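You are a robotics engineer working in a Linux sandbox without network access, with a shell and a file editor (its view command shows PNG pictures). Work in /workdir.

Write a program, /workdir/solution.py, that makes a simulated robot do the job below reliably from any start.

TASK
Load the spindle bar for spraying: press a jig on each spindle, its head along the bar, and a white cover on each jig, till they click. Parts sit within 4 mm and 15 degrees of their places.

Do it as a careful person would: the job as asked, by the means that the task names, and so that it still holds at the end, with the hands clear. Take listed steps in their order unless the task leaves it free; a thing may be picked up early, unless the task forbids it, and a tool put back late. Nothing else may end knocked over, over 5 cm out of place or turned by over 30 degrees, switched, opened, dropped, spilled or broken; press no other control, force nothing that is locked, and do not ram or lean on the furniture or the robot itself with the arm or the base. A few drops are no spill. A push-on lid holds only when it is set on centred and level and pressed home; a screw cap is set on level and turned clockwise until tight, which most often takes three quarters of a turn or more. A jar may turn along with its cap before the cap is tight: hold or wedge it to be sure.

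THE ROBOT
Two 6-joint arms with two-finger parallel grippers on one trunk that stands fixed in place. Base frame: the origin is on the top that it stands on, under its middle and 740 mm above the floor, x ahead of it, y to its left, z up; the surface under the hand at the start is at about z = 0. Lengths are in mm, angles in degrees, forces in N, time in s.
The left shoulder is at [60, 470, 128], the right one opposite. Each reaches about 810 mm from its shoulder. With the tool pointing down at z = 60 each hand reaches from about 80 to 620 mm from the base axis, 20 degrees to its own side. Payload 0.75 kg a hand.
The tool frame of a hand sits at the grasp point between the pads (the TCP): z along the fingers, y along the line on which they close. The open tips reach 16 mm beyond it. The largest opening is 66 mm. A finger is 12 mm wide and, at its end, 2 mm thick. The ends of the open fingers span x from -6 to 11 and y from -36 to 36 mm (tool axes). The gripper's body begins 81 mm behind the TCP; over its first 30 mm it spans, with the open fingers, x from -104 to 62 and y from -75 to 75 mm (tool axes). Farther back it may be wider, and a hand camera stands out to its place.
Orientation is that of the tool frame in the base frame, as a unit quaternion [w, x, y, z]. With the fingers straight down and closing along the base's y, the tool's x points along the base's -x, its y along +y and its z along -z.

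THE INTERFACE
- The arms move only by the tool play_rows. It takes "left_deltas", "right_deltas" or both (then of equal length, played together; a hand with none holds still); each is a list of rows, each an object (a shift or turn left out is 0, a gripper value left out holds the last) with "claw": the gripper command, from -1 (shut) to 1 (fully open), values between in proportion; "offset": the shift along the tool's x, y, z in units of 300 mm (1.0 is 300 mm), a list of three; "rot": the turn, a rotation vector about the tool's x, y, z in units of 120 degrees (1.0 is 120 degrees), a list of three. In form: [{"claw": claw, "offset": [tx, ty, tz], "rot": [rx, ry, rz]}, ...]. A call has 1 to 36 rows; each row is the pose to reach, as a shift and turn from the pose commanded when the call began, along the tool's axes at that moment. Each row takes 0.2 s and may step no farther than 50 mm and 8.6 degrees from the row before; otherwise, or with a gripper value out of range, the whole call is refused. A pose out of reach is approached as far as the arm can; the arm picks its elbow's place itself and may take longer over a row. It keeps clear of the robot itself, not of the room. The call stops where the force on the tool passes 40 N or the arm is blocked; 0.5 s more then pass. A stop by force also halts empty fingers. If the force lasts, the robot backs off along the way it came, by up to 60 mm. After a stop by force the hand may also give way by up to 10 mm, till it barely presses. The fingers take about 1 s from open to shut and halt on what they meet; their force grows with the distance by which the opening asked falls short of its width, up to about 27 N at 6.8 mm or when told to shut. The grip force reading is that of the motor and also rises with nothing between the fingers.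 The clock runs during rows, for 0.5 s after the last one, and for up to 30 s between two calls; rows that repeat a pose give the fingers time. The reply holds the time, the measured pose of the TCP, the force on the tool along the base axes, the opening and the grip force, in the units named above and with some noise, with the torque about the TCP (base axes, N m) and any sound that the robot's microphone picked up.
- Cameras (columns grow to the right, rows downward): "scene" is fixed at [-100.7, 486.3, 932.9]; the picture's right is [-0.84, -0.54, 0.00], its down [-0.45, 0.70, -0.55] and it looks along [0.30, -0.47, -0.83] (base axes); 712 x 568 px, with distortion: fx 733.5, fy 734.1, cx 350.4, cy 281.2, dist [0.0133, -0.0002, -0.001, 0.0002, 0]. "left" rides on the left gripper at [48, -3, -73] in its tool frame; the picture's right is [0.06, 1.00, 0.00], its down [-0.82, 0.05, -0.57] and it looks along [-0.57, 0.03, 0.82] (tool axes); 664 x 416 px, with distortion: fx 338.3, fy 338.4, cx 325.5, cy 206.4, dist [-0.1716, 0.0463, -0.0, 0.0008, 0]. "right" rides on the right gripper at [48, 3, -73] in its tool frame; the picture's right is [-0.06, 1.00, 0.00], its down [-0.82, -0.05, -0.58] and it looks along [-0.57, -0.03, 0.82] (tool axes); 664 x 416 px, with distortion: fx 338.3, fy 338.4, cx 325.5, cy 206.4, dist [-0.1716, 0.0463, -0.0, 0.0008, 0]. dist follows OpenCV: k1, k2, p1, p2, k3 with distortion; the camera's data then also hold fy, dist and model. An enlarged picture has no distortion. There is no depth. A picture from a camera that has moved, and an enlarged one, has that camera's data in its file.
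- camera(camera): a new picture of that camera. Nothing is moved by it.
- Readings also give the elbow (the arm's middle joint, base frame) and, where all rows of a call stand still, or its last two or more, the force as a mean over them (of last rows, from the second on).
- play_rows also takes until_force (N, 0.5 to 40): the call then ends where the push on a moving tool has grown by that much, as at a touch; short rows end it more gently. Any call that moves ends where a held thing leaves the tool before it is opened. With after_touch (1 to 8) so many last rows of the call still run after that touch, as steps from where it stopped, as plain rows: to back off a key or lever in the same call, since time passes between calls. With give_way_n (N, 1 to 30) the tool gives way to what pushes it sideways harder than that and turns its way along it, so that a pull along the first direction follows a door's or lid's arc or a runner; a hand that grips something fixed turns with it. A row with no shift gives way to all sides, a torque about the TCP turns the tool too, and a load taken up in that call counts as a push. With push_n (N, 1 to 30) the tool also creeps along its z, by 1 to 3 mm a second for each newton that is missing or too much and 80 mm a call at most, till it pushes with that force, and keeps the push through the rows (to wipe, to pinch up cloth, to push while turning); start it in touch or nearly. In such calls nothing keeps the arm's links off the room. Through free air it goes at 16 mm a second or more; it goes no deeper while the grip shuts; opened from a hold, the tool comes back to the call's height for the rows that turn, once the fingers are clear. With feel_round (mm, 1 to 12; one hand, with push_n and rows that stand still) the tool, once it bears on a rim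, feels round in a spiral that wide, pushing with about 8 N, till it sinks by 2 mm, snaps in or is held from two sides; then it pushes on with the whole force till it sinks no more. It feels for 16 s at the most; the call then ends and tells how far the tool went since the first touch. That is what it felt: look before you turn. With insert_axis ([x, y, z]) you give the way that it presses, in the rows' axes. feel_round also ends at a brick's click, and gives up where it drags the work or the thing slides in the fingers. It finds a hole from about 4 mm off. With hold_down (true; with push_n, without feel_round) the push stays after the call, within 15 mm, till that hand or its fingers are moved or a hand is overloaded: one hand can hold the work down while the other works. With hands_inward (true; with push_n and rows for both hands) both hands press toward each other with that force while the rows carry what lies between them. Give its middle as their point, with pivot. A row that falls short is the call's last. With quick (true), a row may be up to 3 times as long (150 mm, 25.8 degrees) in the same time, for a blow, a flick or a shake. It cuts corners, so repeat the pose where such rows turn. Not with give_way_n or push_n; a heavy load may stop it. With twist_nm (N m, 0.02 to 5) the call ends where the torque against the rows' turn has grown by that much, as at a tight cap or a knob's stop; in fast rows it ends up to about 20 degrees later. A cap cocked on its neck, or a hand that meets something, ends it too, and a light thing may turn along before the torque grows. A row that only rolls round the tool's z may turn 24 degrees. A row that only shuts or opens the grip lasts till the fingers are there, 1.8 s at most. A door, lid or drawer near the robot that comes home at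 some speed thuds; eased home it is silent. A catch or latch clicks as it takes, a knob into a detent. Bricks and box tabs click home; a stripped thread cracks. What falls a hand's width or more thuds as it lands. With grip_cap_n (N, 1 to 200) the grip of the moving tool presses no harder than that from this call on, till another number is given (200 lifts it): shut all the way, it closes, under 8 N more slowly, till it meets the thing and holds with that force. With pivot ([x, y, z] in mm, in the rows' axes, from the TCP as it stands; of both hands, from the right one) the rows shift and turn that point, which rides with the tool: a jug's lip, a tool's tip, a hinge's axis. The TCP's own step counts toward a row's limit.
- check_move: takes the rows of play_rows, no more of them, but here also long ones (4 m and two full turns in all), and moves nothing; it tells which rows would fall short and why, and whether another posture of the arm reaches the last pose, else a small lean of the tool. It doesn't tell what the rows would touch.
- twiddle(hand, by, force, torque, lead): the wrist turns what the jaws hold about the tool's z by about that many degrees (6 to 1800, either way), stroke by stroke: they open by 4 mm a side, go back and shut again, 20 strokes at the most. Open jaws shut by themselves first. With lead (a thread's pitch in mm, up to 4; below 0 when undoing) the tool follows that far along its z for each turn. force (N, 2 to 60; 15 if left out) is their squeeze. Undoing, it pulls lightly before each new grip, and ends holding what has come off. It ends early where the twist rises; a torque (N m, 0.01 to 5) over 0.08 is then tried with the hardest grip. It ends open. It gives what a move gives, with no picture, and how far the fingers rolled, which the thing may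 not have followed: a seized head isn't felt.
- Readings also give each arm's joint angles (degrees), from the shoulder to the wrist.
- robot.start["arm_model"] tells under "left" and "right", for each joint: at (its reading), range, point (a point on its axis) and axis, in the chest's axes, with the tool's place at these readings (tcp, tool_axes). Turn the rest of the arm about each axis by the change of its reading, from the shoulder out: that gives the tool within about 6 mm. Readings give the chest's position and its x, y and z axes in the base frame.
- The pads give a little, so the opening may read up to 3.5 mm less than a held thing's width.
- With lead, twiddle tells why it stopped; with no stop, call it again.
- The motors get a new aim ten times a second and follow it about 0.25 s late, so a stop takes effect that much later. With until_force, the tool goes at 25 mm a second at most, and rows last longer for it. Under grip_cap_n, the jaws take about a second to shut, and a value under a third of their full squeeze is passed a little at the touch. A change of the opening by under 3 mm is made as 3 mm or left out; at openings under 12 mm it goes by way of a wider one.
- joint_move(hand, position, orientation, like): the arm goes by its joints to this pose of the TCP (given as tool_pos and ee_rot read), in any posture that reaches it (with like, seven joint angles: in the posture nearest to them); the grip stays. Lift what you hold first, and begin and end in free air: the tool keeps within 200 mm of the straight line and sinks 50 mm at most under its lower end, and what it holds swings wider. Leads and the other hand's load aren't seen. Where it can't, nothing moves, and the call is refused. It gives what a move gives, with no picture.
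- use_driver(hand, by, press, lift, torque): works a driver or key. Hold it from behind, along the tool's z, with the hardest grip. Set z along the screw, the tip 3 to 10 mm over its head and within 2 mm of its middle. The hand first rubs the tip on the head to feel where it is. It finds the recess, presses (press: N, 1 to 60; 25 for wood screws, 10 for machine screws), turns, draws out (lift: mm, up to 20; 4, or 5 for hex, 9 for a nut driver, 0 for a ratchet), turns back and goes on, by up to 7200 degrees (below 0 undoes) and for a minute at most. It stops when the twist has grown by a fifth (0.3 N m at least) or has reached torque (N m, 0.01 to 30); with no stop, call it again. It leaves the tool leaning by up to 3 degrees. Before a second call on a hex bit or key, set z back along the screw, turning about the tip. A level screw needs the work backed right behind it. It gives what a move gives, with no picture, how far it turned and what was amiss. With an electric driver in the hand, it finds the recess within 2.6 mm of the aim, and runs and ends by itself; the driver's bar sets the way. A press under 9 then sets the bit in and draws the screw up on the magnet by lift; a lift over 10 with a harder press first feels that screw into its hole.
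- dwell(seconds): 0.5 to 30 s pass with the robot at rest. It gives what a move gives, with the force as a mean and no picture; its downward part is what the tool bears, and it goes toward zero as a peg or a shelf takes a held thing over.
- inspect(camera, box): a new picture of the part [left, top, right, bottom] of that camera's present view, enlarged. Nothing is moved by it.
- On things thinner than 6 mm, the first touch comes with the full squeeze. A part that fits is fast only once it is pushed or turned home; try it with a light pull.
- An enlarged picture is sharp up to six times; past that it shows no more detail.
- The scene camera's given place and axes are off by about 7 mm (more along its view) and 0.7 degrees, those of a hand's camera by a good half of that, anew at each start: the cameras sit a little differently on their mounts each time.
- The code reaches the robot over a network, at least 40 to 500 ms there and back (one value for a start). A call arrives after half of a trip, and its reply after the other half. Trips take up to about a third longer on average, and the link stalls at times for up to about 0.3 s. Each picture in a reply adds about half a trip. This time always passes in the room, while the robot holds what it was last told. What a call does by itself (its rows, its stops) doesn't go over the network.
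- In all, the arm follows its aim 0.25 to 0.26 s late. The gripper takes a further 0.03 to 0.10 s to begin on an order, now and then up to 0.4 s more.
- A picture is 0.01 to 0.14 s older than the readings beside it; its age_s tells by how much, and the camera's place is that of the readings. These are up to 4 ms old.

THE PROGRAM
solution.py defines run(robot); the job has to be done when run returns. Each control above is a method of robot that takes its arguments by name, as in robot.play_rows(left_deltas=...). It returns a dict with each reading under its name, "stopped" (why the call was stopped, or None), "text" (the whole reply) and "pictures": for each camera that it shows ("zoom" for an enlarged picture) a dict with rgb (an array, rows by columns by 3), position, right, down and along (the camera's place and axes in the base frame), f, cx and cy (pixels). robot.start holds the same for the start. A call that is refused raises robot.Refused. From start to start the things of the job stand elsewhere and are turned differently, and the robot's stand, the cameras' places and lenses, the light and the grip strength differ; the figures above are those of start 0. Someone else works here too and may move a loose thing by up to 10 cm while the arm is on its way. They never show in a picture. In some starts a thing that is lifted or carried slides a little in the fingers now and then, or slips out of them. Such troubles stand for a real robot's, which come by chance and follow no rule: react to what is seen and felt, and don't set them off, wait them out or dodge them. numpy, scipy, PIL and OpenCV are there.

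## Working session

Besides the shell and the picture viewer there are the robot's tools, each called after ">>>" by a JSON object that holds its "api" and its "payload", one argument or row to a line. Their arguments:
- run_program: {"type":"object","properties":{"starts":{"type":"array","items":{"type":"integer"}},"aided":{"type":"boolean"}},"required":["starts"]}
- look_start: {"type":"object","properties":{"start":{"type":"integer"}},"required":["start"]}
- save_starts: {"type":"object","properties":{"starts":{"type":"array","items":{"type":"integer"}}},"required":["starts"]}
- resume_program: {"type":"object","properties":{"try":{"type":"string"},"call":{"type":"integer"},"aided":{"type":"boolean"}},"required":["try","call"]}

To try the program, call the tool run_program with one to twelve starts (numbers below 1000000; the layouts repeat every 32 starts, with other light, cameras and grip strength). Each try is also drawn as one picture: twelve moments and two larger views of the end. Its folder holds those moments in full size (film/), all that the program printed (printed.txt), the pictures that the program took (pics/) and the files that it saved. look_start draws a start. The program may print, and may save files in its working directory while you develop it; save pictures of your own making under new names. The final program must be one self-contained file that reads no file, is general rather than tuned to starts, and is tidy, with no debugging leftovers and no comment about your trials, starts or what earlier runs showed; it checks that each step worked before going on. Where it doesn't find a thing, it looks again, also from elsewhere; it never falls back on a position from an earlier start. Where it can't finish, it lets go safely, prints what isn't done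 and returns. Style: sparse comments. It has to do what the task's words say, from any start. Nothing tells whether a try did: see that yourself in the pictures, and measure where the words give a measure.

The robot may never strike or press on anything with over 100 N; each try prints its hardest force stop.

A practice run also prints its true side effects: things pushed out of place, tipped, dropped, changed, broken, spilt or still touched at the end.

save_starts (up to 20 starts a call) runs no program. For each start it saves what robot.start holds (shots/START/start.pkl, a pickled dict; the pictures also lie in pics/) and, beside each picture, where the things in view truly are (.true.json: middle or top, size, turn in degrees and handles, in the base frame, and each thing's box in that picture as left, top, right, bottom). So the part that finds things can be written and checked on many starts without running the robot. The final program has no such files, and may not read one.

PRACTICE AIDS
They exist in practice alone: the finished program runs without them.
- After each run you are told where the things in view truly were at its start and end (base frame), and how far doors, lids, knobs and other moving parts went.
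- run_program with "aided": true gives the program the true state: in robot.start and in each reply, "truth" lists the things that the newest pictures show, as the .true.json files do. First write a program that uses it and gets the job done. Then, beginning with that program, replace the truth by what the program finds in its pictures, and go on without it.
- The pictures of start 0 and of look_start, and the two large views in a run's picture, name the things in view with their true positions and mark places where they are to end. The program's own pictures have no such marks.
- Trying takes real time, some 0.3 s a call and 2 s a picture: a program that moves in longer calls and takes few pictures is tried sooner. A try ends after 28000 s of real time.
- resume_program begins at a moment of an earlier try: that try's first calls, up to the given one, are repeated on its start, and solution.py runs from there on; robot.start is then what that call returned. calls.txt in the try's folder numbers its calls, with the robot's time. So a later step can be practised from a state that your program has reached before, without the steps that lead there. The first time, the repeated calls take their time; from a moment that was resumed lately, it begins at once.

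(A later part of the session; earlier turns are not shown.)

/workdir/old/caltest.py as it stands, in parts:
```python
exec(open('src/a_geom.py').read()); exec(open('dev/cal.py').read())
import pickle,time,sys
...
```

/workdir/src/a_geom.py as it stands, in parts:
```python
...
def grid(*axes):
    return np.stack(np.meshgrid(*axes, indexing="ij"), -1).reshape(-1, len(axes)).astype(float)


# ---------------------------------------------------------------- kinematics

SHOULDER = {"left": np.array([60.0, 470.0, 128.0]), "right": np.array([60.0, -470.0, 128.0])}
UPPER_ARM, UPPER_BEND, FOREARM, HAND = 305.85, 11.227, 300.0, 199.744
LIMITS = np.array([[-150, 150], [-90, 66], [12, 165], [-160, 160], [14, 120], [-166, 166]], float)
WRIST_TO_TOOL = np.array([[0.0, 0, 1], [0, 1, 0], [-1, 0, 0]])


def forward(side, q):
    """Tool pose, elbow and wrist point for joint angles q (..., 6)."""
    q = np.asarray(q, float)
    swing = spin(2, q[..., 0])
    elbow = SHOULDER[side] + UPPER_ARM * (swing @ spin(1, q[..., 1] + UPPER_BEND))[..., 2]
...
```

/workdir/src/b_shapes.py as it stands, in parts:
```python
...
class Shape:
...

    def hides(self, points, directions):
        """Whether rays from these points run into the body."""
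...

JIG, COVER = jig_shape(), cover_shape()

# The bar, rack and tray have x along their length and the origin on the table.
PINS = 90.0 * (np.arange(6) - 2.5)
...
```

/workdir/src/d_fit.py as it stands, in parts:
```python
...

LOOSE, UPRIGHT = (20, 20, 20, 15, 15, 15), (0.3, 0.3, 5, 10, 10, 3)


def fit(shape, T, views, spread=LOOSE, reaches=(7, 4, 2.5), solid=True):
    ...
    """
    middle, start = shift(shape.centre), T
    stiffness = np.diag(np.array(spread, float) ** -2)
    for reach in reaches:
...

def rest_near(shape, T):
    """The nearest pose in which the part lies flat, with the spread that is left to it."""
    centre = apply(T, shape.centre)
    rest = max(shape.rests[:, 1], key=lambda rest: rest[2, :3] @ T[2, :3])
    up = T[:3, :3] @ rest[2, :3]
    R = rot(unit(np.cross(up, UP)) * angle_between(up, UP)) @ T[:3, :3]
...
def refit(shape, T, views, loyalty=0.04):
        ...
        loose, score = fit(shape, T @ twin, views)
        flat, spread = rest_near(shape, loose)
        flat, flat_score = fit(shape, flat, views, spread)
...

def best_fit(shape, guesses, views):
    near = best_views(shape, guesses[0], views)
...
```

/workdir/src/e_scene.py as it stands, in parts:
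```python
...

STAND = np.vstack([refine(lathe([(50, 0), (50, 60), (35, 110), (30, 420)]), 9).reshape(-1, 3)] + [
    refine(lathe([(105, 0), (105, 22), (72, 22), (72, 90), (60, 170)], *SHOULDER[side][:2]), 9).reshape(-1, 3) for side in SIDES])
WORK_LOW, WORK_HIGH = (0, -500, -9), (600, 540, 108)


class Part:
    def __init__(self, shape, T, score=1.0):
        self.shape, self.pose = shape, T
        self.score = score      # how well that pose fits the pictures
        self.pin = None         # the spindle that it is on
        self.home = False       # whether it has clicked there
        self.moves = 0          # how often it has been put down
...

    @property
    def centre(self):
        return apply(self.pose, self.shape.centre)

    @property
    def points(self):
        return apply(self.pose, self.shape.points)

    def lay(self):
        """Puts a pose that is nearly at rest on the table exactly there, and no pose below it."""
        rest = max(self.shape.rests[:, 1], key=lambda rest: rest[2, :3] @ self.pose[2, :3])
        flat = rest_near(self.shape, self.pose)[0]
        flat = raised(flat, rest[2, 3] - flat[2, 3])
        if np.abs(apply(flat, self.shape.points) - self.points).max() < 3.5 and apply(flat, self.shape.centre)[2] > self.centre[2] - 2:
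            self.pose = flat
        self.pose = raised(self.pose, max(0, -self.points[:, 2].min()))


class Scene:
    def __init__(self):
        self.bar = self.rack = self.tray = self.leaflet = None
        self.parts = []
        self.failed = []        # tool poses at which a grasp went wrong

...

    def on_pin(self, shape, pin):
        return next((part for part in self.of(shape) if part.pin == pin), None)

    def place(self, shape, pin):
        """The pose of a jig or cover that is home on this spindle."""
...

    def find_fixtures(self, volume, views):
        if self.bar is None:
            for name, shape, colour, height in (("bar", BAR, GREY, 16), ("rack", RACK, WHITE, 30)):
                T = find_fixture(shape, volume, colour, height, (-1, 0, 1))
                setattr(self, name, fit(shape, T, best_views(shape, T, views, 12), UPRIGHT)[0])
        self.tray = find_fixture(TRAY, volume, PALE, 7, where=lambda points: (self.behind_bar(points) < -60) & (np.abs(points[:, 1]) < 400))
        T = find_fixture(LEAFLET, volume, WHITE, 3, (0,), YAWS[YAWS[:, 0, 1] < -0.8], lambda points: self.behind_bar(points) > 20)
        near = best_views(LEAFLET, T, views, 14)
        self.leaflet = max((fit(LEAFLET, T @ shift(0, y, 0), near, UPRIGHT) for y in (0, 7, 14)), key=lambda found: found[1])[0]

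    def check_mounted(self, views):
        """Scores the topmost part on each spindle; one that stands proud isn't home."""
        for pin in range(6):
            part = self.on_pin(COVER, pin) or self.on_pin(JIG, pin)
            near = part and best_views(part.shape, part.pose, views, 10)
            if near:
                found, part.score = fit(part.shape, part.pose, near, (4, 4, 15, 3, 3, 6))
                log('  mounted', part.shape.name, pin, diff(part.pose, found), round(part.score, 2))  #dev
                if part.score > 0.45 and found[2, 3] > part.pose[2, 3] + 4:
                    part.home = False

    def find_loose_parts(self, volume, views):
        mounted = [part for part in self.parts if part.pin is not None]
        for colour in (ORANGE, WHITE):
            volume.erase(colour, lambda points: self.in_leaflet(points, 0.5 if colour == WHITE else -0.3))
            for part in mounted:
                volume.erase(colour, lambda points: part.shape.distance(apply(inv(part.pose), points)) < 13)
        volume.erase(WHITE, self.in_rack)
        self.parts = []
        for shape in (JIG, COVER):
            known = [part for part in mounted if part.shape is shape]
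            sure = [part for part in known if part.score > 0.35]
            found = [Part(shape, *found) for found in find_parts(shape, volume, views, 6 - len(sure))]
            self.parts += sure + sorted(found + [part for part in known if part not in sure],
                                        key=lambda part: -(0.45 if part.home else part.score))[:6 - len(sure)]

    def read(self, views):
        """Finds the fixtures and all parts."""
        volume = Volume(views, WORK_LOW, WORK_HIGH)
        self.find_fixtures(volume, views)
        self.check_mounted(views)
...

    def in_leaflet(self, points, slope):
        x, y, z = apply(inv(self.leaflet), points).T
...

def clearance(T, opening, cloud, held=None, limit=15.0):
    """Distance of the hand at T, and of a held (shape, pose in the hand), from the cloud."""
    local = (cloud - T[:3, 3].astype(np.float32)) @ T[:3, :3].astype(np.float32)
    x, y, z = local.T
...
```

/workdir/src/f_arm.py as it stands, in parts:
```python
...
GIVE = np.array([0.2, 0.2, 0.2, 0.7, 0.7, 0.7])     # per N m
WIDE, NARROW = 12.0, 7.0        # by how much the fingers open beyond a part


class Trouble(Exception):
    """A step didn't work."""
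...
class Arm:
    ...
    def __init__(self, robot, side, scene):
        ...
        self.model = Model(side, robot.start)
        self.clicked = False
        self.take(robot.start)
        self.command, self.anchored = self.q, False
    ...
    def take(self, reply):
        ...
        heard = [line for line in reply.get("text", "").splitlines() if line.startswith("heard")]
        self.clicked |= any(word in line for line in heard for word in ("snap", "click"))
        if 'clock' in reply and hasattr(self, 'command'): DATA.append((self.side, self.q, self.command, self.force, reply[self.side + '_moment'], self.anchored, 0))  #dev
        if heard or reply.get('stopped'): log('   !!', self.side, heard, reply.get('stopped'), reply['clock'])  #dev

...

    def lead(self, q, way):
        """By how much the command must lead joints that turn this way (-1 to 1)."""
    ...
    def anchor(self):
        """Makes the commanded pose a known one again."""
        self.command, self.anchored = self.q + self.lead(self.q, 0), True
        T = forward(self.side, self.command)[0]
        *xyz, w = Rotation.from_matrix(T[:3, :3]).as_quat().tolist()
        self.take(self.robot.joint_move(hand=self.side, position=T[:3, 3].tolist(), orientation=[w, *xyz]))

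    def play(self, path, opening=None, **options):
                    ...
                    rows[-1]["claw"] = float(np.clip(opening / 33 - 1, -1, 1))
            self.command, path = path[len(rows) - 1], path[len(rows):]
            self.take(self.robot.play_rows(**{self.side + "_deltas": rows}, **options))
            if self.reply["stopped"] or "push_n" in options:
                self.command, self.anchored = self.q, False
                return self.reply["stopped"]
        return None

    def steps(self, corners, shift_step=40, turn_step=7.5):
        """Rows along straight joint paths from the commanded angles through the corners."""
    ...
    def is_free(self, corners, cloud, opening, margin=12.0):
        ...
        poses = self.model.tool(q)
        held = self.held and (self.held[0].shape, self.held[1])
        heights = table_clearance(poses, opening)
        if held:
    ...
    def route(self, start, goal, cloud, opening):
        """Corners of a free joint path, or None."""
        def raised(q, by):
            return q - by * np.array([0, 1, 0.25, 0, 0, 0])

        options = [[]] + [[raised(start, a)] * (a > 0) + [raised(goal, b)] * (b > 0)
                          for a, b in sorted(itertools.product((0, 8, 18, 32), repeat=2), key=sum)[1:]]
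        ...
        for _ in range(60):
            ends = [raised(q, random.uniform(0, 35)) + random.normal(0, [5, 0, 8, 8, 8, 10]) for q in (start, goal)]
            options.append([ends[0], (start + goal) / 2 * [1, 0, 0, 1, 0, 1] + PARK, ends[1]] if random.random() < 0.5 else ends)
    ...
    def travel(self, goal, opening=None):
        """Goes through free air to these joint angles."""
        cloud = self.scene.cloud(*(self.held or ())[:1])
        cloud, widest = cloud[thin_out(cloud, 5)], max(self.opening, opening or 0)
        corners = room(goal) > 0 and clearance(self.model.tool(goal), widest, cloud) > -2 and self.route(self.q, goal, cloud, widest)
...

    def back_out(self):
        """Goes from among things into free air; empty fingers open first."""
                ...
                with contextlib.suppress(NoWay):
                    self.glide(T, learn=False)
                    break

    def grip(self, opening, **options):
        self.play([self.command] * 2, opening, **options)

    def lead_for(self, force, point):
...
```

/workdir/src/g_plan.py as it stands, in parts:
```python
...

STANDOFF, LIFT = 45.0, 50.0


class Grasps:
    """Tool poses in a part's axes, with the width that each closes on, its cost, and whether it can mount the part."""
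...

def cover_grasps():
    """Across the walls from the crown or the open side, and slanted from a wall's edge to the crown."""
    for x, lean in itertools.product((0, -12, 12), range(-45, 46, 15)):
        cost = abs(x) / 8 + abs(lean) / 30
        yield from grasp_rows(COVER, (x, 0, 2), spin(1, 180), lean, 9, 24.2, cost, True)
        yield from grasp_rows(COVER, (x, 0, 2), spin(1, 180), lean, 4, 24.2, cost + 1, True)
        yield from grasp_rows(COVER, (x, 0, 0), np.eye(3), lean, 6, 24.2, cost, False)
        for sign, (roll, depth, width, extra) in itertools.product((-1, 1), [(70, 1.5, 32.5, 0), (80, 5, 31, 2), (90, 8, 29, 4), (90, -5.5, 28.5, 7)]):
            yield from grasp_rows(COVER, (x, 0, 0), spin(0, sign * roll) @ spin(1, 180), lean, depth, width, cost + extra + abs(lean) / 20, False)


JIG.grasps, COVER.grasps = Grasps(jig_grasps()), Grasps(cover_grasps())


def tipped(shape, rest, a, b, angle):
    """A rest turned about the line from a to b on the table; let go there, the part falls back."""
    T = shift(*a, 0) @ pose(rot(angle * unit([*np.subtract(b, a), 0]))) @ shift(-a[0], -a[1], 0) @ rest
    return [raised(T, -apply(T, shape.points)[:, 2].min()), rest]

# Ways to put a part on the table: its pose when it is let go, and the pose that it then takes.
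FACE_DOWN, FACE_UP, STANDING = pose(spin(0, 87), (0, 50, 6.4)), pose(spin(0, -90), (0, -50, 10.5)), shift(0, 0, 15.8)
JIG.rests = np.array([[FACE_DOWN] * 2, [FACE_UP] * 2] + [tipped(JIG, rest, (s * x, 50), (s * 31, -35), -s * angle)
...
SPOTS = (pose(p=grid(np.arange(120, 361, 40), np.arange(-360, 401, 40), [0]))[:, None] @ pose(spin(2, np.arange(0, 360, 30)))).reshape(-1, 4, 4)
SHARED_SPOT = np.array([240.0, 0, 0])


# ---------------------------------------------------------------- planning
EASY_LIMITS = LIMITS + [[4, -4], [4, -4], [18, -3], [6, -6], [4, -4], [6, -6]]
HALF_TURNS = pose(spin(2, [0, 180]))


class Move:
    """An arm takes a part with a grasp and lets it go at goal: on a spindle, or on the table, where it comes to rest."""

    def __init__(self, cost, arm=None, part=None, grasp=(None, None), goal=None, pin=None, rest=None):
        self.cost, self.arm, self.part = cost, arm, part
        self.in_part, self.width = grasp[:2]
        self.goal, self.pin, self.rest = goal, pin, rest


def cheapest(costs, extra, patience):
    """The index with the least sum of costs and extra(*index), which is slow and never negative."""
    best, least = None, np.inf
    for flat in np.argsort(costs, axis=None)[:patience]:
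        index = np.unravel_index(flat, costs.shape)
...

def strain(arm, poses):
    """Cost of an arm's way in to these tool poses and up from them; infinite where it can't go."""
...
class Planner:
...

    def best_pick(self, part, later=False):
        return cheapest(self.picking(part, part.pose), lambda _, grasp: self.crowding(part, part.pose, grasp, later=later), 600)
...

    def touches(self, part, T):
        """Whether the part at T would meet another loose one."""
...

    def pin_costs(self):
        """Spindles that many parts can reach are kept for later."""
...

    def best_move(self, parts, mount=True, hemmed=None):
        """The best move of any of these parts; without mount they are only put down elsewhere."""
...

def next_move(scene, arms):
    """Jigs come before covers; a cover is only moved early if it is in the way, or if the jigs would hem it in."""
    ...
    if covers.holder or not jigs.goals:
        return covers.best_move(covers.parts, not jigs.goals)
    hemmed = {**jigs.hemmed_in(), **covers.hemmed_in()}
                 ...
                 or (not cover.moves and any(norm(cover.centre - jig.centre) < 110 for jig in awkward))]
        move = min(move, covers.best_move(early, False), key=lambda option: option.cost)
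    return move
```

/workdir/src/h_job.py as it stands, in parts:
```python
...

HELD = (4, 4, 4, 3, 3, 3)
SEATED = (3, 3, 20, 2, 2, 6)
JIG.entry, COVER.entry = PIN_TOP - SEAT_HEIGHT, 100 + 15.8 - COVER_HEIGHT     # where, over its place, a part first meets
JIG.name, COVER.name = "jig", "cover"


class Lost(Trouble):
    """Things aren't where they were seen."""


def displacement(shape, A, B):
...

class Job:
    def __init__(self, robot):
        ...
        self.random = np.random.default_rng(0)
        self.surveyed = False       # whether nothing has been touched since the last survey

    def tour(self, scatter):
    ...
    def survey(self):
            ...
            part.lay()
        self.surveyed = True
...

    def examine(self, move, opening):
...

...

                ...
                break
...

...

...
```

```bash
cd /workdir && cp -r src old/src_018 && python - <<'EOF'
import re
def sub(path, old, new, count=1):
    s=open(path).read()
    assert s.count(old)>=1, (path, old)
    assert count!=1 or s.count(old)==1, (path, old, s.count(old))
    open(path,'w').write(s.replace(old,new))

# ---- geometry
sub('src/a_geom.py','''.reshape(-1, len(axes)).astype(float)
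''','''.reshape(-1, len(axes)).astype(float)


def cheapest(costs, extra, patience):
    """The index with the least sum of costs and extra(*index), which is slow and never negative."""
    best, least = None, np.inf
    for flat in np.argsort(costs, axis=None)[:patience]:
        index = np.unravel_index(flat, costs.shape)
        if costs[index] >= least - 0.2:
            break
        total = costs[index] + extra(*index)
        if total < least:
            best, least = index, total
    return best, least
''')
s=open('src/g_plan.py').read(); a=s.index('def cheapest('); b=s.index('def strain('); open('src/g_plan.py','w').write(s[:a]+s[b:])

# ---- shapes
sub('src/b_shapes.py','''JIG, COVER = jig_shape(), cover_shape()
''','''JIG, COVER = jig_shape(), cover_shape()
JIG.name, COVER.name = "jig", "cover"
''')
sub('src/b_shapes.py','''    def hides(self, points, directions):''','''    def displacement(self, A, B):
        """How far apart two poses put any of its points."""
        return norm(apply(A, self.points) - apply(B, self.points), axis=1).max()

    def hides(self, points, directions):''')

# ---- fitting
sub('src/d_fit.py','''    rest = max(shape.rests[:, 1], key=lambda rest: rest[2, :3] @ T[2, :3])
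    up = T''','''    rest = nearest_rest(shape, T)
    up = T''')
sub('src/d_fit.py','''def rest_near(shape, T):''','''def nearest_rest(shape, T):
    return max(shape.rests[:, 1], key=lambda rest: rest[2, :3] @ T[2, :3])


def flatten(shape, T):''')
sub('src/d_fit.py','rest_near(shape, loose)','flatten(shape, loose)')
s=open('src/d_fit.py').read(); a=s.index('def best_fit(')
s=s[:a]+'''def best_fit(shape, guesses, views, spread=LOOSE, count=10):
    near = best_views(shape, guesses[0], views, count)
    return max((fit(shape, guess, near, spread) for guess in guesses), key=lambda found: found[1])


def overlap(shape, A, B):
    return np.mean(shape.distance(apply(inv(A) @ B, shape.points)) < 2.5)


def find_parts(shape, volume, views, wanted, found=()):
    """Poses and scores of loose parts, found one colour blob after the other."""
    found = list(found)
    template = [(points - shape.anchor, weights) for points, weights in shape.template]
    for _ in range(2 * (wanted - len(found)) + 6):
        blobs = ndimage.uniform_filter(volume.colours[shape.colour], 3)
        peak = np.array(np.unravel_index(blobs.argmax(), blobs.shape))
        if blobs.max() < 0.3 or sum(score > SURE for _, score in found) >= wanted:
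            break
        seeds = np.argwhere(blobs > 0.5 * blobs.max())
        seeds = seeds[norm(seeds - peak, axis=1) < 45 / volume.cell]
        seeds = seeds[np.argsort(-blobs[tuple(seeds.T)])[:1200:2]]
        guesses = [T @ shift(-shape.anchor) for T in volume.search(template, seeds, ROTATIONS, 10)]
        T = best_fit(shape, guesses, views, count=8)[0]
        T, score = refit(shape, T, best_views(shape, T, views, 10), 0)
        rivals = [other for other in found if overlap(shape, T, other[0]) > (0.3 if score > SURE else 0.15)]
        if score > LIKELY and all(score > other[1] + 0.02 for other in rivals):
            found = [other for other in found if all(other is not rival for rival in rivals)] + [(T, score)]
            volume.erase(shape.colour, lambda points: shape.distance(apply(inv(T), points)) < shape.halo)
        else:
            volume.erase(shape.colour, lambda points: norm(points - volume.centres(peak), axis=1) < 25)
    return sorted(found, key=lambda part: -part[1])[:wanted]
'''
s=s.replace('''LOOSE, UPRIGHT = (20, 20, 20, 15, 15, 15), (0.3, 0.3, 5, 10, 10, 3)
''','''LOOSE, CLOSE, UPRIGHT = (20, 20, 20, 15, 15, 15), (4, 4, 4, 3, 3, 3), (0.3, 0.3, 5, 10, 10, 3)
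LIKELY, SURE = 0.34, 0.42       # scores of a fit
''')
s=s.replace('''    middle, start = shift(shape.centre), T
    stiffness''','''    if not views:
        return T, 0.0
    middle, start = shift(shape.centre), T
    stiffness''')
open('src/d_fit.py','w').write(s)

# ---- scene
s=open('src/e_scene.py').read()
s=s.replace("(35, 110), (30, 420)])","(35, 110), (30, 420), (0, 420)])").replace("(72, 90), (60, 170)]","(72, 90), (60, 170), (0, 170)]")
s=s.replace('''        rest = max(self.shape.rests[:, 1], key=lambda rest: rest[2, :3] @ self.pose[2, :3])
        flat = rest_near(self.shape, self.pose)[0]
        flat = raised(flat, rest[2, 3] - flat[2, 3])
''','''        flat = flatten(self.shape, self.pose)[0]
        flat = raised(flat, nearest_rest(self.shape, flat)[2, 3] - flat[2, 3])
''')
s=s.replace('''        self.pose = raised(self.pose, max(0, -self.points[:, 2].min()))
''','''        self.pose = raised(self.pose, max(0, -self.points[:, 2].min()))

    def seen_at(self, T, score):
        """A mounted part that is seen to sit askew or proud counts as loose again."""
        self.score = score
        if score > SURE and self.shape.displacement(self.pose, T) > 9:
            self.pose, self.pin, self.home = T, None, False
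''')
s=s.replace('''    def __init__(self, shape, T, score=1.0):
        self.shape, self.pose = shape, T
        self.score = score      # how well that pose fits the pictures
        self.pin = None         # the spindle that it is on
''','''    def __init__(self, shape, T, score, pin=None):
        self.shape, self.pose = shape, T
        self.score = score      # how well that pose fits the pictures
        self.pin = pin          # the spindle that it is on
''')
s=s.replace('''    def on_pin(self, shape, pin):''','''    @property
    def mounted(self):
        return [part for part in self.parts if part.pin is not None]

    def on_pin(self, shape, pin):''')
a=s.index('    def find_fixtures('); b=s.index('    def in_leaflet(')
s=s[:a]+'''    def find_fixtures(self, volume, views):
        self.rack = best_fit(RACK, [find_fixture(RACK, volume, WHITE, 30, (-1, 0, 1))], views, UPRIGHT, 12)[0]
        bar, score = best_fit(BAR, [find_fixture(BAR, volume, GREY, 16, (-1, 0, 1))], views, UPRIGHT, 12)
        if self.bar is None:
            self.bar = bar
        elif BAR.displacement(self.bar, bar) > 5 and score > best_fit(BAR, [self.bar], views, np.full(6, 0.2), 12)[1] + 0.1:
            for part in self.parts:
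                part.pose = bar @ inv(self.bar) @ part.pose
            self.bar = bar
        self.tray = find_fixture(TRAY, volume, PALE, 7, where=lambda points: (self.behind_bar(points) < -60) & (np.abs(points[:, 1]) < 400))
        T = find_fixture(LEAFLET, volume, WHITE, 3, (0,), YAWS[YAWS[:, 0, 1] < -0.8], lambda points: self.behind_bar(points) > 20)
        self.leaflet = best_fit(LEAFLET, [T @ shift(0, y, 0) for y in (0, 7, 14)], views, UPRIGHT, 14)[0]

    def check_spindle(self, pin, views):
        """Looks for a jig and a cover on a spindle, whether they were put there or fell onto it."""
        seats = self.place(JIG, pin) @ HALF_TURNS
        jig, jig_score = best_fit(JIG, seats, views)
        cover, cover_score = best_fit(COVER, [raised(seats[0], COVER_HEIGHT + up) for up in (0, 12, 24)], views)
        log('  spindle', pin, diff(seats[0], jig), round(jig_score, 2), diff(self.place(COVER, pin), cover), round(cover_score, 2))  #dev
        seat = seats[gap(seats, jig)[1].argmin()]
        if cover_score > jig_score:
            jig, jig_score = self.place(JIG, pin) if self.on_pin(JIG, pin) else seat, cover_score
        else:
            cover_score = 0.0
        for shape, place, T, score in ((JIG, seat, jig, jig_score), (COVER, self.place(COVER, pin), cover, cover_score)):
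            if score > SURE and not self.on_pin(shape, pin):
                self.parts.append(Part(shape, place, score, pin))
            if self.on_pin(shape, pin):
                self.on_pin(shape, pin).seen_at(T, score)

    def find_loose_parts(self, volume, views):
        """Makes up six of each kind; a mounted part that wasn't seen gives way to one that is found elsewhere."""
        doubted = [part for part in self.parts if part.score < LIKELY]
        self.parts = [part for part in self.parts if part not in doubted]
        volume.erase(ORANGE, lambda points: self.in_leaflet(points, -0.3))
        volume.erase(WHITE, lambda points: self.in_leaflet(points, 0.5) | self.in_rack(points) | (points[:, 2] > 50))
        for part, colour in itertools.product(self.parts, (ORANGE, WHITE)):
            volume.erase(colour, lambda points: part.shape.distance(apply(inv(part.pose), points)) < 13)
        for shape in (JIG, COVER):
            wanted = max(0, 6 - len(self.of(shape)))
            found = find_parts(shape, volume, views, wanted)
            if shape is COVER and sum(score > SURE for _, score in found) < wanted:
                self.whiten(volume, [apply(T, COVER.points) for T, score in found if score > SURE])
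                found = find_parts(shape, volume, views, wanted, found)
            rivals = [Part(shape, *one) for one in found] + [part for part in doubted if part.shape is shape and part.score > 0.27]
            self.parts += sorted(rivals, key=lambda part: -(SURE if part.home else part.score))[:wanted]

    def whiten(self, volume, covers):
        """A cover in shadow, or with its inside up, isn't white: counts all unknown things on the table as white."""
        cloud = np.vstack([self.cloud(), *covers])
        cloud = cloud[(cloud[:, 2] < 60) & (np.abs(apply(inv(self.tray), cloud) - TRAY.centre) > TRAY.high + [1, 1, -5]).any(1)]
        things = cKDTree(cloud[:, :2])
        volume.colours[WHITE] = sum(volume.colours[colour] for colour in (GREY, DARK, WHITE))
        volume.erase(WHITE, lambda points: (np.abs(points[:, 2] - 15) > 14) | (points[:, 0] > 560) | self.in_leaflet(points, 0.5))
        volume.erase(WHITE, lambda points: things.query(points[:, :2], distance_upper_bound=7)[0] < 7)

    def read(self, views):
        """Finds the fixtures and all parts."""
        volume = Volume(views, WORK_LOW, WORK_HIGH)
        self.parts = self.mounted
        self.find_fixtures(volume, views)
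        for pin in range(6):
            self.check_spindle(pin, views)
        self.find_loose_parts(volume, views)

'''+s[b:]
s=s.replace('''WORK_LOW, WORK_HIGH = (0, -500, -9), (600, 540, 108)
''','''WORK_LOW, WORK_HIGH = (0, -500, -9), (600, 540, 108)
HALF_TURNS = pose(spin(2, [0, 180]))
''')
s=s.replace('''def clearance(T, opening, cloud, held=None, limit=15.0):
    """Distance of the hand at T, and of a held (shape, pose in the hand), from the cloud."""
''','''def distances(T, opening, cloud, held=None):
    """Distance of each point from the hand at T, or from a held (shape, pose in the hand)."""
    local = apply(inv(T), cloud)
    least = np.minimum(finger_distance(local, opening), body_distance(local) - 5)
    return least if held is None else np.minimum(least, held[0].distance(apply(inv(held[1]), local)))


def clearance(T, opening, cloud, held=None, limit=15.0):
    """The least of these distances, up to the limit."""
''')
open('src/e_scene.py','w').write(s)
sub('src/g_plan.py','HALF_TURNS = pose(spin(2, [0, 180]))\n','')

# ---- arm
s=open('src/f_arm.py').read()
s=s.replace('''WIDE, NARROW = 12.0, 7.0        # by how much the fingers open beyond a part
''','''WIDE, NARROW = 12.0, 7.0        # by how much the fingers open beyond a part
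STANDOFF, LIFT = 45.0, 50.0
WAYS_UP = np.vstack([UP] + [spin(2, range(0, 360, 45)) @ spin(1, tilt) @ UP for tilt in (25, 50, 75)])
''')
s=s.replace('''        self.clicked = False
        self.take(robot.start)''','''        self.heard = set()
        self.take(robot.start)''')
s=s.replace('''        self.clicked |= any(word in line for line in heard for word in ("snap", "click"))
''','''        self.heard |= {sound for line in heard for sound in ("snap", "click", "pop", "thud") if sound in line}
''')
s=s.replace('''        if 'clock' in reply and hasattr(self, 'command'): DATA.append((self.side, self.q, self.command, self.force, reply[self.side + '_moment'], self.anchored, 0))  #dev
''','')
s=s.replace('''    def lead(self, q, way):''','''    @property
    def clicked(self):
        return bool(self.heard & {"snap", "click"})

    @property
    def load(self):
        return self.held and (self.held[0].shape, self.held[1])

    def cloud(self):
        return self.scene.cloud(*(self.held or ())[:1])

    def lead(self, q, way):''')
s=s.replace('''        self.command, self.anchored = self.q + self.lead(self.q, 0), True
        T = forward(self.side, self.command)[0]
        *xyz, w = Rotation.from_matrix(T[:3, :3]).as_quat().tolist()
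        self.take(self.robot.joint_move(hand=self.side, position=T[:3, 3].tolist(), orientation=[w, *xyz]))
''','''        command = self.q + self.lead(self.q, 0)
        T = forward(self.side, command)[0]
        *xyz, w = Rotation.from_matrix(T[:3, :3]).as_quat().tolist()
        with contextlib.suppress(self.robot.Refused):
            self.take(self.robot.joint_move(hand=self.side, position=T[:3, 3].tolist(), orientation=[w, *xyz]))
            self.command, self.anchored = command, True
''')
s=s.replace('''            self.command, path = path[len(rows) - 1], path[len(rows):]
            self.take(self.robot.play_rows(**{self.side + "_deltas": rows}, **options))
            if self.reply["stopped"] or "push_n" in options:
''','''            try:
                self.take(self.robot.play_rows(**{self.side + "_deltas": rows}, **options))
            except self.robot.Refused as refusal:
                return str(refusal)
            self.command, path = path[len(rows) - 1], path[len(rows):]
            if self.reply["stopped"]:
''')
s=s.replace('''        held = self.held and (self.held[0].shape, self.held[1])
        heights''','''        held = self.load
        heights''')
s=s.replace('''        cloud = self.scene.cloud(*(self.held or ())[:1])
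        cloud, widest''','''        cloud = self.cloud()
        cloud, widest''')
s=s.replace('''        def raised(q, by):
            return q - by * np.array([0, 1, 0.25, 0, 0, 0])

        options = [[]] + [[raised(start, a)] * (a > 0) + [raised(goal, b)] * (b > 0)''','''        def lifted(q, by):
            return q - by * np.array([0, 1, 0.25, 0, 0, 0])

        options = [[]] + [[lifted(start, a)] * (a > 0) + [lifted(goal, b)] * (b > 0)''').replace("ends = [raised(q, random","ends = [lifted(q, random")
a=s.index('    def back_out('); b=s.index('    def grip(')
s=s[:a]+'''    def leave(self):
        """Takes the hand up, or back if it is empty, by the way on which it catches least on anything."""
        T, cloud = self.tool, self.cloud()
        cloud = cloud[norm(cloud - apply(T, [0, 0, -60]), axis=1) < 220]
        before = distances(T, self.opening, cloud, self.load)
        cloud, before = cloud[before < LIFT + 5], np.minimum(before[before < LIFT + 5], 5)
        ways = np.vstack([WAYS_UP, -T[:3, 2]])
        goals = pose(p=LIFT * ways) @ T

        def catching(k):
            return sum((before - distances(step, self.opening, cloud, self.load)).max(initial=0) ** 2
                       for step in blend(T, goals[k], np.arange(1, 11) / 10))

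        costs = np.where(room(self.model.solve(goals)) > -2, 8 * (1 - ways @ ways[0 if self.held else -1]), np.inf)
        index, cost = cheapest(costs, catching, len(ways))
        if index is None:
            raise NoWay("no way out")
        if cost > 0.3: log('  leave', ways[index].round(2), round(cost, 1))  #dev
        self.reach(goals[index], learn=False, until_force=25)

    def back_out(self):
        """Goes from among things into free air; empty fingers open first."""
        if not self.held and self.opening < 60:
            self.grip(self.opening + WIDE)
        if apply(self.tool, FINGER_TIP)[2] < 190:
            self.leave()

'''+s[b:]
s=s.replace('''    def grip(self, opening, **options):
        self.play([self.command] * 2, opening, **options)
''','''    def grip(self, opening):
        self.play([self.command] * 2, opening)
''')
open('src/f_arm.py','w').write(s)
sub('src/g_plan.py','STANDOFF, LIFT = 45.0, 50.0\n\n\n','')
EOF
grep -n "until_force" src/*.py; cat runs/018_start0/calls.txt | wc -l
```

```text
src/f_arm.py:221:        self.reach(goals[index], learn=False, until_force=25)
src/h_job.py:82:            arm.reach(T @ shift(0, 0, -back), until_force=15)
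src/h_job.py:294:        arm.glide(T, until_force=12)
873
```

```bash
cd /workdir && cat > dev/edit.py <<'EOF'
def sub(path, old, new):
    path='/workdir/src/'+path; s=open(path).read()
    assert s.count(old)==1, (path, old, s.count(old))
    open(path,'w').write(s.replace(old,new))
def between(path, a, b, new):
    path='/workdir/src/'+path; s=open(path).read()
    assert s.count(a)==1, (path, a, s.count(a))
    i=s.index(a); j=s.index(b,i+1) if b else len(s)
    open(path,'w').write(s[:i]+new+s[j:])
EOF
python - <<'EOF'
exec(open('/workdir/dev/edit.py').read())
sub('f_arm.py',", learn=False, until_force=25)",", learn=False)")
G='g_plan.py'
between(G,'def cover_grasps():','JIG.grasps, COVER.grasps','''def cover_grasps():
    """Across the walls from the crown or the open side, and slanted from a wall's edge to the crown."""
    for x, lean in itertools.product((0, -12, 12), range(-45, 46, 15)):
        cost = abs(x) / 8 + abs(lean) / 30
        for depth, extra in ((9, 0), (4, 1)):
            yield from grasp_rows(COVER, (x, 0, 2), spin(1, 180), lean, depth, 24.2, cost + extra, True)
            yield from grasp_rows(COVER, (x, 0, -4), np.eye(3), lean, depth, 24.2, cost + extra, False)
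        for sign, (roll, depth, width, extra) in itertools.product((-1, 1), [(70, 1.5, 32.5, 0), (80, 5, 31, 2), (90, 8, 29, 4)]):
            yield from grasp_rows(COVER, (x, 0, 0), spin(0, sign * roll) @ spin(1, 180), lean, depth, width, cost + extra + abs(lean) / 20, False)


def pressing(point, yaws, leans):
    """Tool poses that set the fingertips on a point from above."""
    return np.array([pose(spin(2, yaw) @ spin(1, 180 + lean), point) @ shift([5 * np.sign(lean), 0, 0] - FINGER_TIP)
                     for yaw in yaws for lean in leans])


''')
between(G,'FACE_DOWN, FACE_UP, STANDING =','SPOTS = ','''FACE_DOWN, FACE_UP = pose(spin(0, 87), (0, 50, 6.4)), pose(spin(0, -90), (0, -50, 10.5))
JIG.rests = np.array([[FACE_DOWN] * 2, [FACE_UP] * 2] + [
    tipped(JIG, rest, (s * x, 50), (s * 31, -35), -s * angle)
    for angle in (30, 55) for rest, x in ((FACE_DOWN, 0), (FACE_UP, 31)) for s in (-1, 1)])
JIG.rest_costs = [0, 0] + [5] * 4 + [9] * 4
STANDING, ON_CROWN = shift(0, 0, 15.8), pose(spin(0, 180), (0, 0, 15.5))
LYING = {s: pose(spin(0, 90 * s), (0, 0, 12.1)) for s in (-1, 1)}
COVER.rests = np.array([[rest] * 2 for rest in (STANDING, *LYING.values(), ON_CROWN)] + [
    tipped(COVER, rest, (0, -s * edge), (s, -s * edge), angle)
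    for s in (-1, 1) for rest, edge, angle in ((STANDING, 12, 22), (LYING[s], 14, 38))])
COVER.rest_costs = [0, 0, 0, 20] + [0, 3] * 2
''')
sub(G,'''SHARED_SPOT = np.array([240.0, 0, 0])
''','''SHARED_SPOT = np.array([240.0, 0, 0])
DRAGS = pose(p=spin(2, range(0, 360, 30)) @ [45, 0, 0])
''')
between(G,'class Move:','def strain(','''class Move:
    """An arm takes a part and lets it go at goal: on a spindle, or on the table, where it comes to rest.

    With a width of 0 the part isn't taken but dragged.
    """

    def __init__(self, cost, arm=None, part=None, grasp=(None, None), goal=None, pin=None, rest=None):
        self.cost, self.arm, self.part = cost, arm, part
        self.in_part, self.width = grasp[:2]
        self.goal, self.pin, self.rest = goal, pin, rest


''')
between(G,'    def best_pick(','    def touches(','''    def best_pick(self, part, T=None, later=False):
        T = part.pose if T is None else T
        return cheapest(self.picking(part, T), lambda _, grasp: self.crowding(part, T, grasp, later=later), 600)

    def hemmed_in(self):
        """For loose parts near the bar: the open spindles on which a jig would make them hard to take."""
        found = {}
        seats = {pin: self.scene.place(JIG, pin) for pin in self.scene.open_pins(JIG)}
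        for part in self.parts:
            if seats and not self.holder and self.scene.behind_bar(part.centre) > -200:
                column = np.vstack([part.points[::3] + up * UP for up in range(0, 140, 10)])
                pins = {pin for pin, seat in seats.items() if JIG.distance(apply(inv(seat), column)).min() < 6}
                index, cost = self.best_pick(part)
                if self.best_pick(part, later=True)[1] > cost + 3:
                    T, width = part.pose @ self.grasps.poses[index[1]], self.grasps.widths[index[1]]
                    pins |= {pin for pin, seat in seats.items() if crowding(T, width, apply(seat, JIG.points))[0] > 4}
                if pins:
                    found[part] = np.isin(range(6), list(pins))
        return found

''')
sub(G,'''    def pin_costs(self):''','''    def dragged(self, part):
        """The best move that draws a part, under the fingertips, to where it is easier to take."""
        cloud, points = self.clouds[part], part.points
        near = cloud[norm(cloud - part.centre, axis=1) < 120]
        before = np.minimum(self.shape.distance(apply(inv(part.pose), near)), 3)
        onward = np.full(len(DRAGS), np.inf)
        for k, drag in enumerate(DRAGS):
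            way = blend(part.pose, drag @ part.pose, np.arange(1, 7) / 6)
            if (before - self.shape.distance(apply(inv(way), near))).max(initial=0) < 1.5:
                onward[k] = min(self.best_pick(part, way[-1])[1], 30) + norm(way[-1, :3, 3] - SHARED_SPOT) / 100
        top = points[points[:, 2] > points[:, 2].max() - 2].mean(0)
        poses = pressing(top, range(0, 360, 30), (0, -20, 20, -35, 35, -50, 50))
        costs = np.array([strain(arm, poses) + strain(arm, DRAGS[:, None] @ poses) for arm in self.arms])
        costs += onward[:, None] + angle_between(poses[:, :3, 2], -UP) / 25 + 12 + 3 * part.moves
        start = functools.lru_cache(maxsize=None)(lambda k: crowding(poses[k], 0, cloud)[0])
        index, cost = cheapest(costs, lambda _, drag, k: start(k) if np.isinf(start(k)) else
                               start(k) + crowding(DRAGS[drag] @ poses[k], 0, cloud)[0], 1500)
        if index is None:
            return Move(np.inf)
        rest = DRAGS[index[1]] @ part.pose
        return Move(cost, self.arms[index[0]], part, (inv(part.pose) @ poses[index[2]], 0), rest, rest=rest)

    def pin_costs(self):''')
between(G,'    def best_move(','def next_move(','''    def best_move(self, parts, mount, hemmed):
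        """The best move of any of these parts; without mount they are only put down elsewhere."""
        moves, shared = [Move(np.inf)], self.pin_costs()
        pin_costs = {part: shared + 60 * sum(pins for other, pins in hemmed.items() if other is not part) for part in parts}

        def offer(part, move):
            move.cost += self.risk(part)
            moves.append(move)

        for part in parts if mount else []:
            offer(part, self.direct(part, part.pose, pin_costs[part]))
        for part in parts:
            if min(move.cost for move in moves) > self.best_pick(part)[1] + self.risk(part) + 8:
                offer(part, self.staged(part, shared if part in hemmed else pin_costs[part]))
        for part in parts if self.shape is COVER and not self.holder else []:
            if min(move.cost for move in moves) > 16 and self.best_pick(part)[1] > 8:
                offer(part, self.dragged(part))
        return min(moves, key=lambda move: move.cost)


''')
sub(G,"return covers.best_move(covers.parts, not jigs.goals)","return covers.best_move(covers.parts, not jigs.goals, {})")
sub(G,"covers.best_move(early, False)","covers.best_move(early, False, {})")

H='h_job.py'
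between(H,'HELD = (4','class Job:','''JIG.entry, COVER.entry = PIN_TOP - SEAT_HEIGHT, 100 + 15.8 - COVER_HEIGHT     # where, over its place, a part first meets


class Lost(Trouble):
    """Things aren't where they were seen."""


''')
sub(H,'''        self.surveyed = False       # whether nothing has been touched since the last survey
''','''        self.in_doubt = True        # whether things may lie otherwise than the scene has them
        self.touched = False        # whether anything has been handled since the last survey
''')
sub(H,"        self.surveyed = True\n","        self.in_doubt = self.touched = False\n")
between(H,'        found, score = refit(part.shape, part.pose, views)','    def check_hold(','''        both = refit(part.shape, part.pose, views)[0]
        # The last view shares its errors with the grasp, so it has the last word.
        found, score = fit(part.shape, both, views[-1:], CLOSE, (4, 2.5))
        moved = part.shape.displacement(part.pose, found)
        log(' examine', len(views), diff(part.pose, both), diff(both, found), round(score, 2)); [shot(v, [(part.shape, T)], tag='pre') for v, T in zip(views[::-1], (found, both))]  #dev
        if score < (SURE if moved < 8 else 0.5):
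            raise Lost(f"a {part.shape.name} isn't where it was")
        part.pose, part.score = found, max(score, part.score)
        return moved < 8

    def approach(self, arm, T, *distances):
        self.touched = True
        for back in distances:
            arm.reach(T @ shift(0, 0, -back), until_force=15)
            arm.settle(T @ shift(0, 0, -back))

    def drag(self, move):
        arm, part = move.arm, move.part
        T = part.pose @ move.in_part
        end = shift((move.goal - part.pose)[:3, 3]) @ T
        self.approach(arm, T, 8)
        for goal in (raised(T, -6), raised(end, -6), raised(end, 8)):
            arm.reach(goal, learn=False)
            log('  drag', diff(pose(p=goal[:3, 3]), pose(p=arm.tool[:3, 3]))[:3], arm.force)  #dev
        part.pose, part.moves = end @ inv(move.in_part), part.moves + 1
        arm.leave()

    def pick_up(self, move):
        arm, part = move.arm, move.part
        T = part.pose @ move.in_part
        self.approach(arm, T, 14, 0)
        before = diff(T, arm.tool), arm.force  #dev
        arm.grip(0)
        log(' grasp', *before, 'opening', arm.opening, move.width, diff(T, arm.tool), arm.force)  #dev
        if not -6 < arm.opening - move.width < 4:
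            raise Lost(f"the fingers didn't close on a {part.shape.name}")
        arm.held = part, inv(arm.tool) @ part.pose
        arm.leave()
        self.check_hold(arm)

''')
sub(H,"[view], HELD)","[view], CLOSE)")
between(H,'    def deliver(','        if move.pin is None:\n            self.put_down','''    def deliver(self, arm, move=None):
        """Brings the held part to its goal, which is chosen anew if the part lies otherwise in the hand than planned."""
        part = arm.held[0]

        def as_planned():
            return move is not None and part.shape.displacement(arm.held[1], inv(move.in_part)) < 7

        for _ in range(4):
            if not as_planned():
                part.pose = arm.tool @ arm.held[1]
                move = next_move(self.scene, self.arms)
                if move.part is None:
                    return self.set_aside(arm)
                log(' REPLAN', move.pin if move.rest is None else (move.rest[:2, 3], move.goal[2, :3]), round(move.cost, 1))  #dev
            arm.travel(arm.model.solve(raised(move.goal, LIFT + 5) @ inv(arm.held[1])))
            self.check_hold(arm)
            if as_planned():
                break
''')
sub(H,"        arm.reach(arm.tool @ shift(0, 0, -STANDOFF))\n","        arm.reach(arm.tool @ shift(0, 0, -STANDOFF))\n")
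sub(H,"""        arm.clicked = False
        for height""","""        arm.heard -= {"snap", "click"}
        for height""")
between(H,'        part.home = arm.clicked\n        self.check_seat(part, [arm.look()])\n\n    def check_seat','    def use(','''        self.check_seat(arm, part)

    def check_seat(self, arm, part):
        """A part is home once it has clicked, or has stayed in its place under two more presses."""
        view = arm.look()
        found, score = fit(part.shape, part.pose, [view], (3, 3, 20, 2, 2, 6))
        log(' seat', arm.clicked, diff(part.pose, found), round(score, 2)); shot(view, [(part.shape, found)], tag='after')  #dev
        part.home = arm.clicked or (part.presses >= 2 and score > SURE)
        if not arm.clicked and (score < SURE or part.shape.displacement(part.pose, found) > 6):
            raise Lost(f"a {part.shape.name} isn't on as it should be")

    def press_home(self, part):
        """Presses on a part's crown with the fingertips."""
        part.presses += 1
        crown = apply(part.pose, [0, 0, part.shape.high[2]])
        yaw = rotvec(self.scene.bar[:3, :3])[2]
        poses, cloud = pressing(crown, (yaw - 90, yaw + 90), range(-40, 41, 10)), self.scene.cloud(part)
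        costs = np.array([strain(arm, poses) + angle_between(poses[:, :3, 2], -UP) / 20 for arm in self.arms])
        index, _ = cheapest(costs, lambda _, k: crowding(poses[k], 22, cloud)[0], 40)
        if index is None:
            raise NoWay(f"no way to press a {part.shape.name}")
        arm, T = self.use(self.arms[index[0]]), poses[index[1]]
        log('PRESS', arm.side, part.shape.name, part.pin, gname(inv(part.pose) @ T))  #dev
        arm.travel(arm.model.solve(raised(T, 40)), 32)
        self.approach(arm, raised(T, 10), 0)
        arm.heard -= {"snap", "click"}
        arm.glide(T, learn=False)
        self.push(arm, crown, 32)
        arm.reach(raised(T, 40), learn=False)
        self.check_seat(arm, part)

''')
between(H,'    def carry_out(',None,'''    def carry_out(self, move):
        arm, part = self.use(move.arm), move.part
        T = part.pose @ move.in_part
        opening = crowding(T, move.width, self.scene.cloud(part))[1]
        log('MOVE', arm.side, part.shape.name, part.centre, move.pin if move.rest is None else (move.rest[:2, 3], move.goal[2, :3]), round(move.cost, 1), gname(move.in_part), opening, arm.reply['clock'])  #dev
        try:
            if self.examine(move, opening):
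                (self.pick_up if move.width else self.drag)(move)
        except Trouble:
            self.scene.failed.append(T)
            raise
        if arm.held:
            self.deliver(arm, move)

    def set_aside(self, arm):
        """Puts the held part down on free table, whichever way up it is."""
        part, in_hand = arm.held
        cloud = self.scene.cloud(part)
        leans = pose(spin(1, range(135, 226, 15)))
        leans[:, 2, 3] = 1.5 - np.minimum(apply(leans @ in_hand, part.shape.points)[..., 2].min(1), table_clearance(leans, arm.opening + WIDE))
        poses = (SPOTS[:, None] @ leans).reshape(-1, 4, 4)
        space = cKDTree(cloud[:, :2]).query(apply(poses @ in_hand, part.shape.centre)[:, :2], distance_upper_bound=100)[0]
        costs = strain(arm, poses) + poses[:, 2, 3] / 10 - np.minimum(space, 100) / 5
        index, _ = cheapest(costs, lambda k: crowding(poses[k], arm.opening, cloud, False)[0], 300)
        if index is None:
            raise NoWay(f"no room to put a {part.shape.name} down")
        log('ASIDE', poses[index][:3, 3], poses[index][:3, 2])  #dev
        arm.travel(arm.model.solve(raised(poses[index], LIFT)))
        arm.glide(poses[index], learn=False, until_force=12)
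        part.pose, arm.held, self.in_doubt = arm.tool @ in_hand, None, True
        arm.back_out()

    def listen(self, arm):
        """A thud tells that something has fallen, a pop that something near the hand has come off."""
        if "pop" in arm.heard:
            for part in self.scene.mounted:
                if norm(part.centre - arm.tool[:3, 3]) < 250 and part is self.scene.topmost(part.pin):
                    part.home, part.presses = False, 0
        self.in_doubt |= bool(arm.heard & {"pop", "thud"})
        arm.heard.clear()

    def step(self):
        """Does the next thing. Returns whether there was one."""
        for arm in self.arms:
            self.listen(arm)
            if arm.held:
                self.deliver(arm)
                return True
        if self.in_doubt:
            self.survey()
        for part in self.scene.mounted:
            if not part.home and part.presses < 2 and part is self.scene.topmost(part.pin):
                self.press_home(part)
                return True
        move = next_move(self.scene, self.arms)
        if move.part is not None:
            self.carry_out(move)
        return move.part is not None

    def free_hands(self, keep):
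        """Takes the hands out into free air. What they hold is put down unless they keep it."""
        for arm in self.arms:
            if arm.held:
                arm.grip(0)
                if arm.opening < 5:
                    arm.held, self.in_doubt = None, True
            with contextlib.suppress(Trouble):
                arm.back_out()
            if arm.held and not keep:
                with contextlib.suppress(Trouble):
                    self.set_aside(arm)

    def missing(self):
        """What isn't done."""
        return [f"{shape.name} on spindle {pin + 1}" for pin in range(6) for shape in (JIG, COVER)
                if not (self.scene.on_pin(shape, pin) and self.scene.topmost(pin).home)]

    def work(self):
        troubles = idle = 0     # since the last step that worked
        for _ in range(120):
            try:
                if self.step():
                    troubles = idle = 0
                    continue
                idle += 1
                if idle > 3 or not (self.touched or self.missing()):
                    return
                self.in_doubt = True
            except Trouble as trouble:
                print("Trouble:", trouble)
                log('TROUBLE', type(trouble).__name__, trouble)  #dev
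                troubles += 1
                if troubles > 9:
                    return
                self.in_doubt |= not isinstance(trouble, NoWay) or troubles % 3 == 0
                self.free_hands(keep=troubles % 3 > 0)


def run(robot):
    job = Job(robot)
    try:
        job.work()
    finally:
        job.free_hands(keep=False)
        for arm in job.arms:
            with contextlib.suppress(Trouble):
                arm.park()
    missing = job.missing()
    print("Not done: " + ", ".join(missing) if missing else "All six jigs and covers are home.")
''')
sub('e_scene.py','''    def place(self, shape, pin):''','''    def topmost(self, pin):
        return self.on_pin(COVER, pin) or self.on_pin(JIG, pin)

    def place(self, shape, pin):''')
EOF
grep -n "displacement\|surveyed\|clicked" src/h_job.py
sed -i 's/if sys.argv\[1\]==.v.: print(s,k,/if sys.argv[1]=="v": print(s,k,m.width,/; s/out.append(f"{k}{.s. if m.pin is None else m.pin}/out.append(f"{k}{"sd"[m.width==0] if m.pin is None else m.pin}/' dev/plansim.py; python --version; grep -n 'out.append(f' dev/plansim.py
```

```text
66:        moved = part.shape.displacement(part.pose, found)
127:            return move is not None and part.shape.displacement(arm.held[1], inv(move.in_part)) < 7
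197:            if arm.clicked or arm.force[2] > most - 2 or arm.tool[2, 3] < start - 9:
221:        """A part is home once it has clicked, or has stayed in its place under two more presses."""
224:        log(' seat', arm.clicked, diff(part.pose, found), round(score, 2)); shot(view, [(part.shape, found)], tag='after')  #dev
225:        part.home = arm.clicked or (part.presses >= 2 and score > SURE)
226:        if not arm.clicked and (score < SURE or part.shape.displacement(part.pose, found) > 6):
Python 3.13.15
19:        out.append(f"{k}{"sd"[m.width==0] if m.pin is None else m.pin}:{m.cost:.0f}"+(f'({pick[0]:.0f})' if pick[0]>6 else ''))
```

```bash
cd /workdir && python - <<'EOF'
exec(open('/workdir/dev/edit.py').read())
between('h_job.py','    def missing(','    def work(','''    def missing(self):
        """What isn't done."""
        done = {(part.shape, part.pin) for part in self.scene.mounted if part.home or self.scene.topmost(part.pin).home}
        return [f"{shape.name} on spindle {pin + 1}" for pin in range(6) for shape in (JIG, COVER) if (shape, pin) not in done]

''')
EOF
echo "log=lambda *a:None
diff=lambda A,B:np.r_[(inv(A)@B)[:3,3],rotvec((inv(A)@B)[:3,:3])]" >> dev/load.py
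export OMP_NUM_THREADS=1
(python dev/plansim.py q $(seq 0 31) > /tmp/plan.txt 2>&1 &)
cat > /tmp/r5.py <<'EOF'
exec(open('/workdir/dev/replay.py').read())
for run in sys.argv[1:]:
    sc,S,mk=replay(run)
    for L in S[1:]:
        t=time.time(); sc.read(mk(L))
        print(run,' '.join(f"{p.shape.name[0]}{p.centre.round().astype(int).tolist() if p.pin is None else p.pin}{p.score:.2f}"+(f'z{p.pose[2,2]:.1f}' if p.pin is None else '') for p in sc.parts),round(time.time()-t),flush=True)
EOF
python /tmp/r5.py 018_start2 018_start3; cat /tmp/plan.txt
```

```text
018_start2 j20.68 j30.68 j[370, 120, 15]0.72z0.2 j[300, 150, 32]0.70z-0.6 j[223, -9, 19]0.65z-0.3 j[438, 353, 50]0.65z-1.0 c[156, 55, 12]0.82z0.0 c[210, -230, 12]0.81z0.0 c[170, -90, 12]0.80z0.0 c[278, 9, 12]0.79z0.0 c[284, -200, 19]0.61z1.0 c[325, -197, 19]0.57z1.0 20
018_start2 j20.64 j30.68 j00.63 c00.63 j10.67 c10.67 j40.66 j50.66 c[170, -90, 12]0.88z0.0 c[278, 9, 12]0.84z0.0 c[209, -229, 13]0.84z0.0 c[167, 49, 16]0.76z-1.0 27
018_start2 j20.61 j30.64 j00.62 c[425, -179, 123]0.62z1.0 j10.61 c10.61 j40.62 j50.65 c[232, -14, 12]0.86z0.0 c[209, -229, 13]0.86z0.0 c[278, 9, 12]0.86z0.0 c[167, 49, 16]0.73z-1.0 27
018_start2 j20.66 j30.67 j00.68 j10.61 c10.61 j40.70 j50.73 c00.68 c30.67 c40.70 c50.73 c[142, 64, 13]0.77z-0.0 13
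018_start2 j20.65 j30.65 j00.60 j10.64 c10.64 j40.67 j50.68 c00.60 c30.65 c40.67 c50.68 c20.65 12
018_start3 j20.69 j30.71 j50.63 j[167, 125, 8]0.76z0.1 j[337, 174, 8]0.65z0.1 j[258, 324, 8]0.63z0.0 c[99, -32, 13]0.87z-0.0 c[204, -45, 12]0.85z0.0 c[49, -138, 12]0.84z0.0 c[343, -326, 11]0.82z0.0 c[196, -280, 13]0.78z-0.0 c[275, -298, 13]0.76z0.0 20
018_start3 j20.69 j30.66 j50.77 j00.68 c00.68 j10.74 c10.74 c20.69 j40.80 c40.80 c50.77 c[198, -284, 12]0.83z-0.0 15
018_start3 j20.65 j30.67 j50.70 j00.68 c00.68 j10.68 c10.68 c20.65 j40.70 c40.70 c50.70 c30.67 14
0 19 J0:2 J2:1 J1:2 J5:6 Cs:38 J3:1 Js:11 J4:1 C0:5 Cs:7 C1:1 Cs:7 C5:1 Cs:8 C4:1 Cs:8 C3:1 Cs:11 C2:2 21s
1 18 J0:2 J3:1 J4:5 J5:1 J1:10 Cd:17 Cs:38 J2:1 C0:5 C1:6 Cs:6 C5:1 Cs:7 C4:1 Cs:7 C2:2 Cs:15 C3:1 38s
2 18 J5:3 J2:3 J3:5 J1:6 Js:7 J4:1 Js:9 J0:2 C0:5 C1:5 Cs:7 C5:1 Cs:8 C4:1 Cs:7 C3:1 Cs:7 C2:2 27s
3 20 J1:2 J3:3 J5:3 J2:3 J4:6 Js:14 J0:1 Cs:6 C0:1 Cs:7 C5:1 Cs:7 C4:1 Cs:8 C1:1 Cs:7 C2:1 Cd:16 Cs:10 C3:2 17s
4 20 J1:1 J3:3 J2:5 Js:13 J4:2 J5:14 Js:11 J0:1 Cs:7 C5:1 Cs:8 C0:1 Cs:6 C1:1 Cs:8 C2:1 Cs:7 C4:1 Cs:9 C3:1 21s
```

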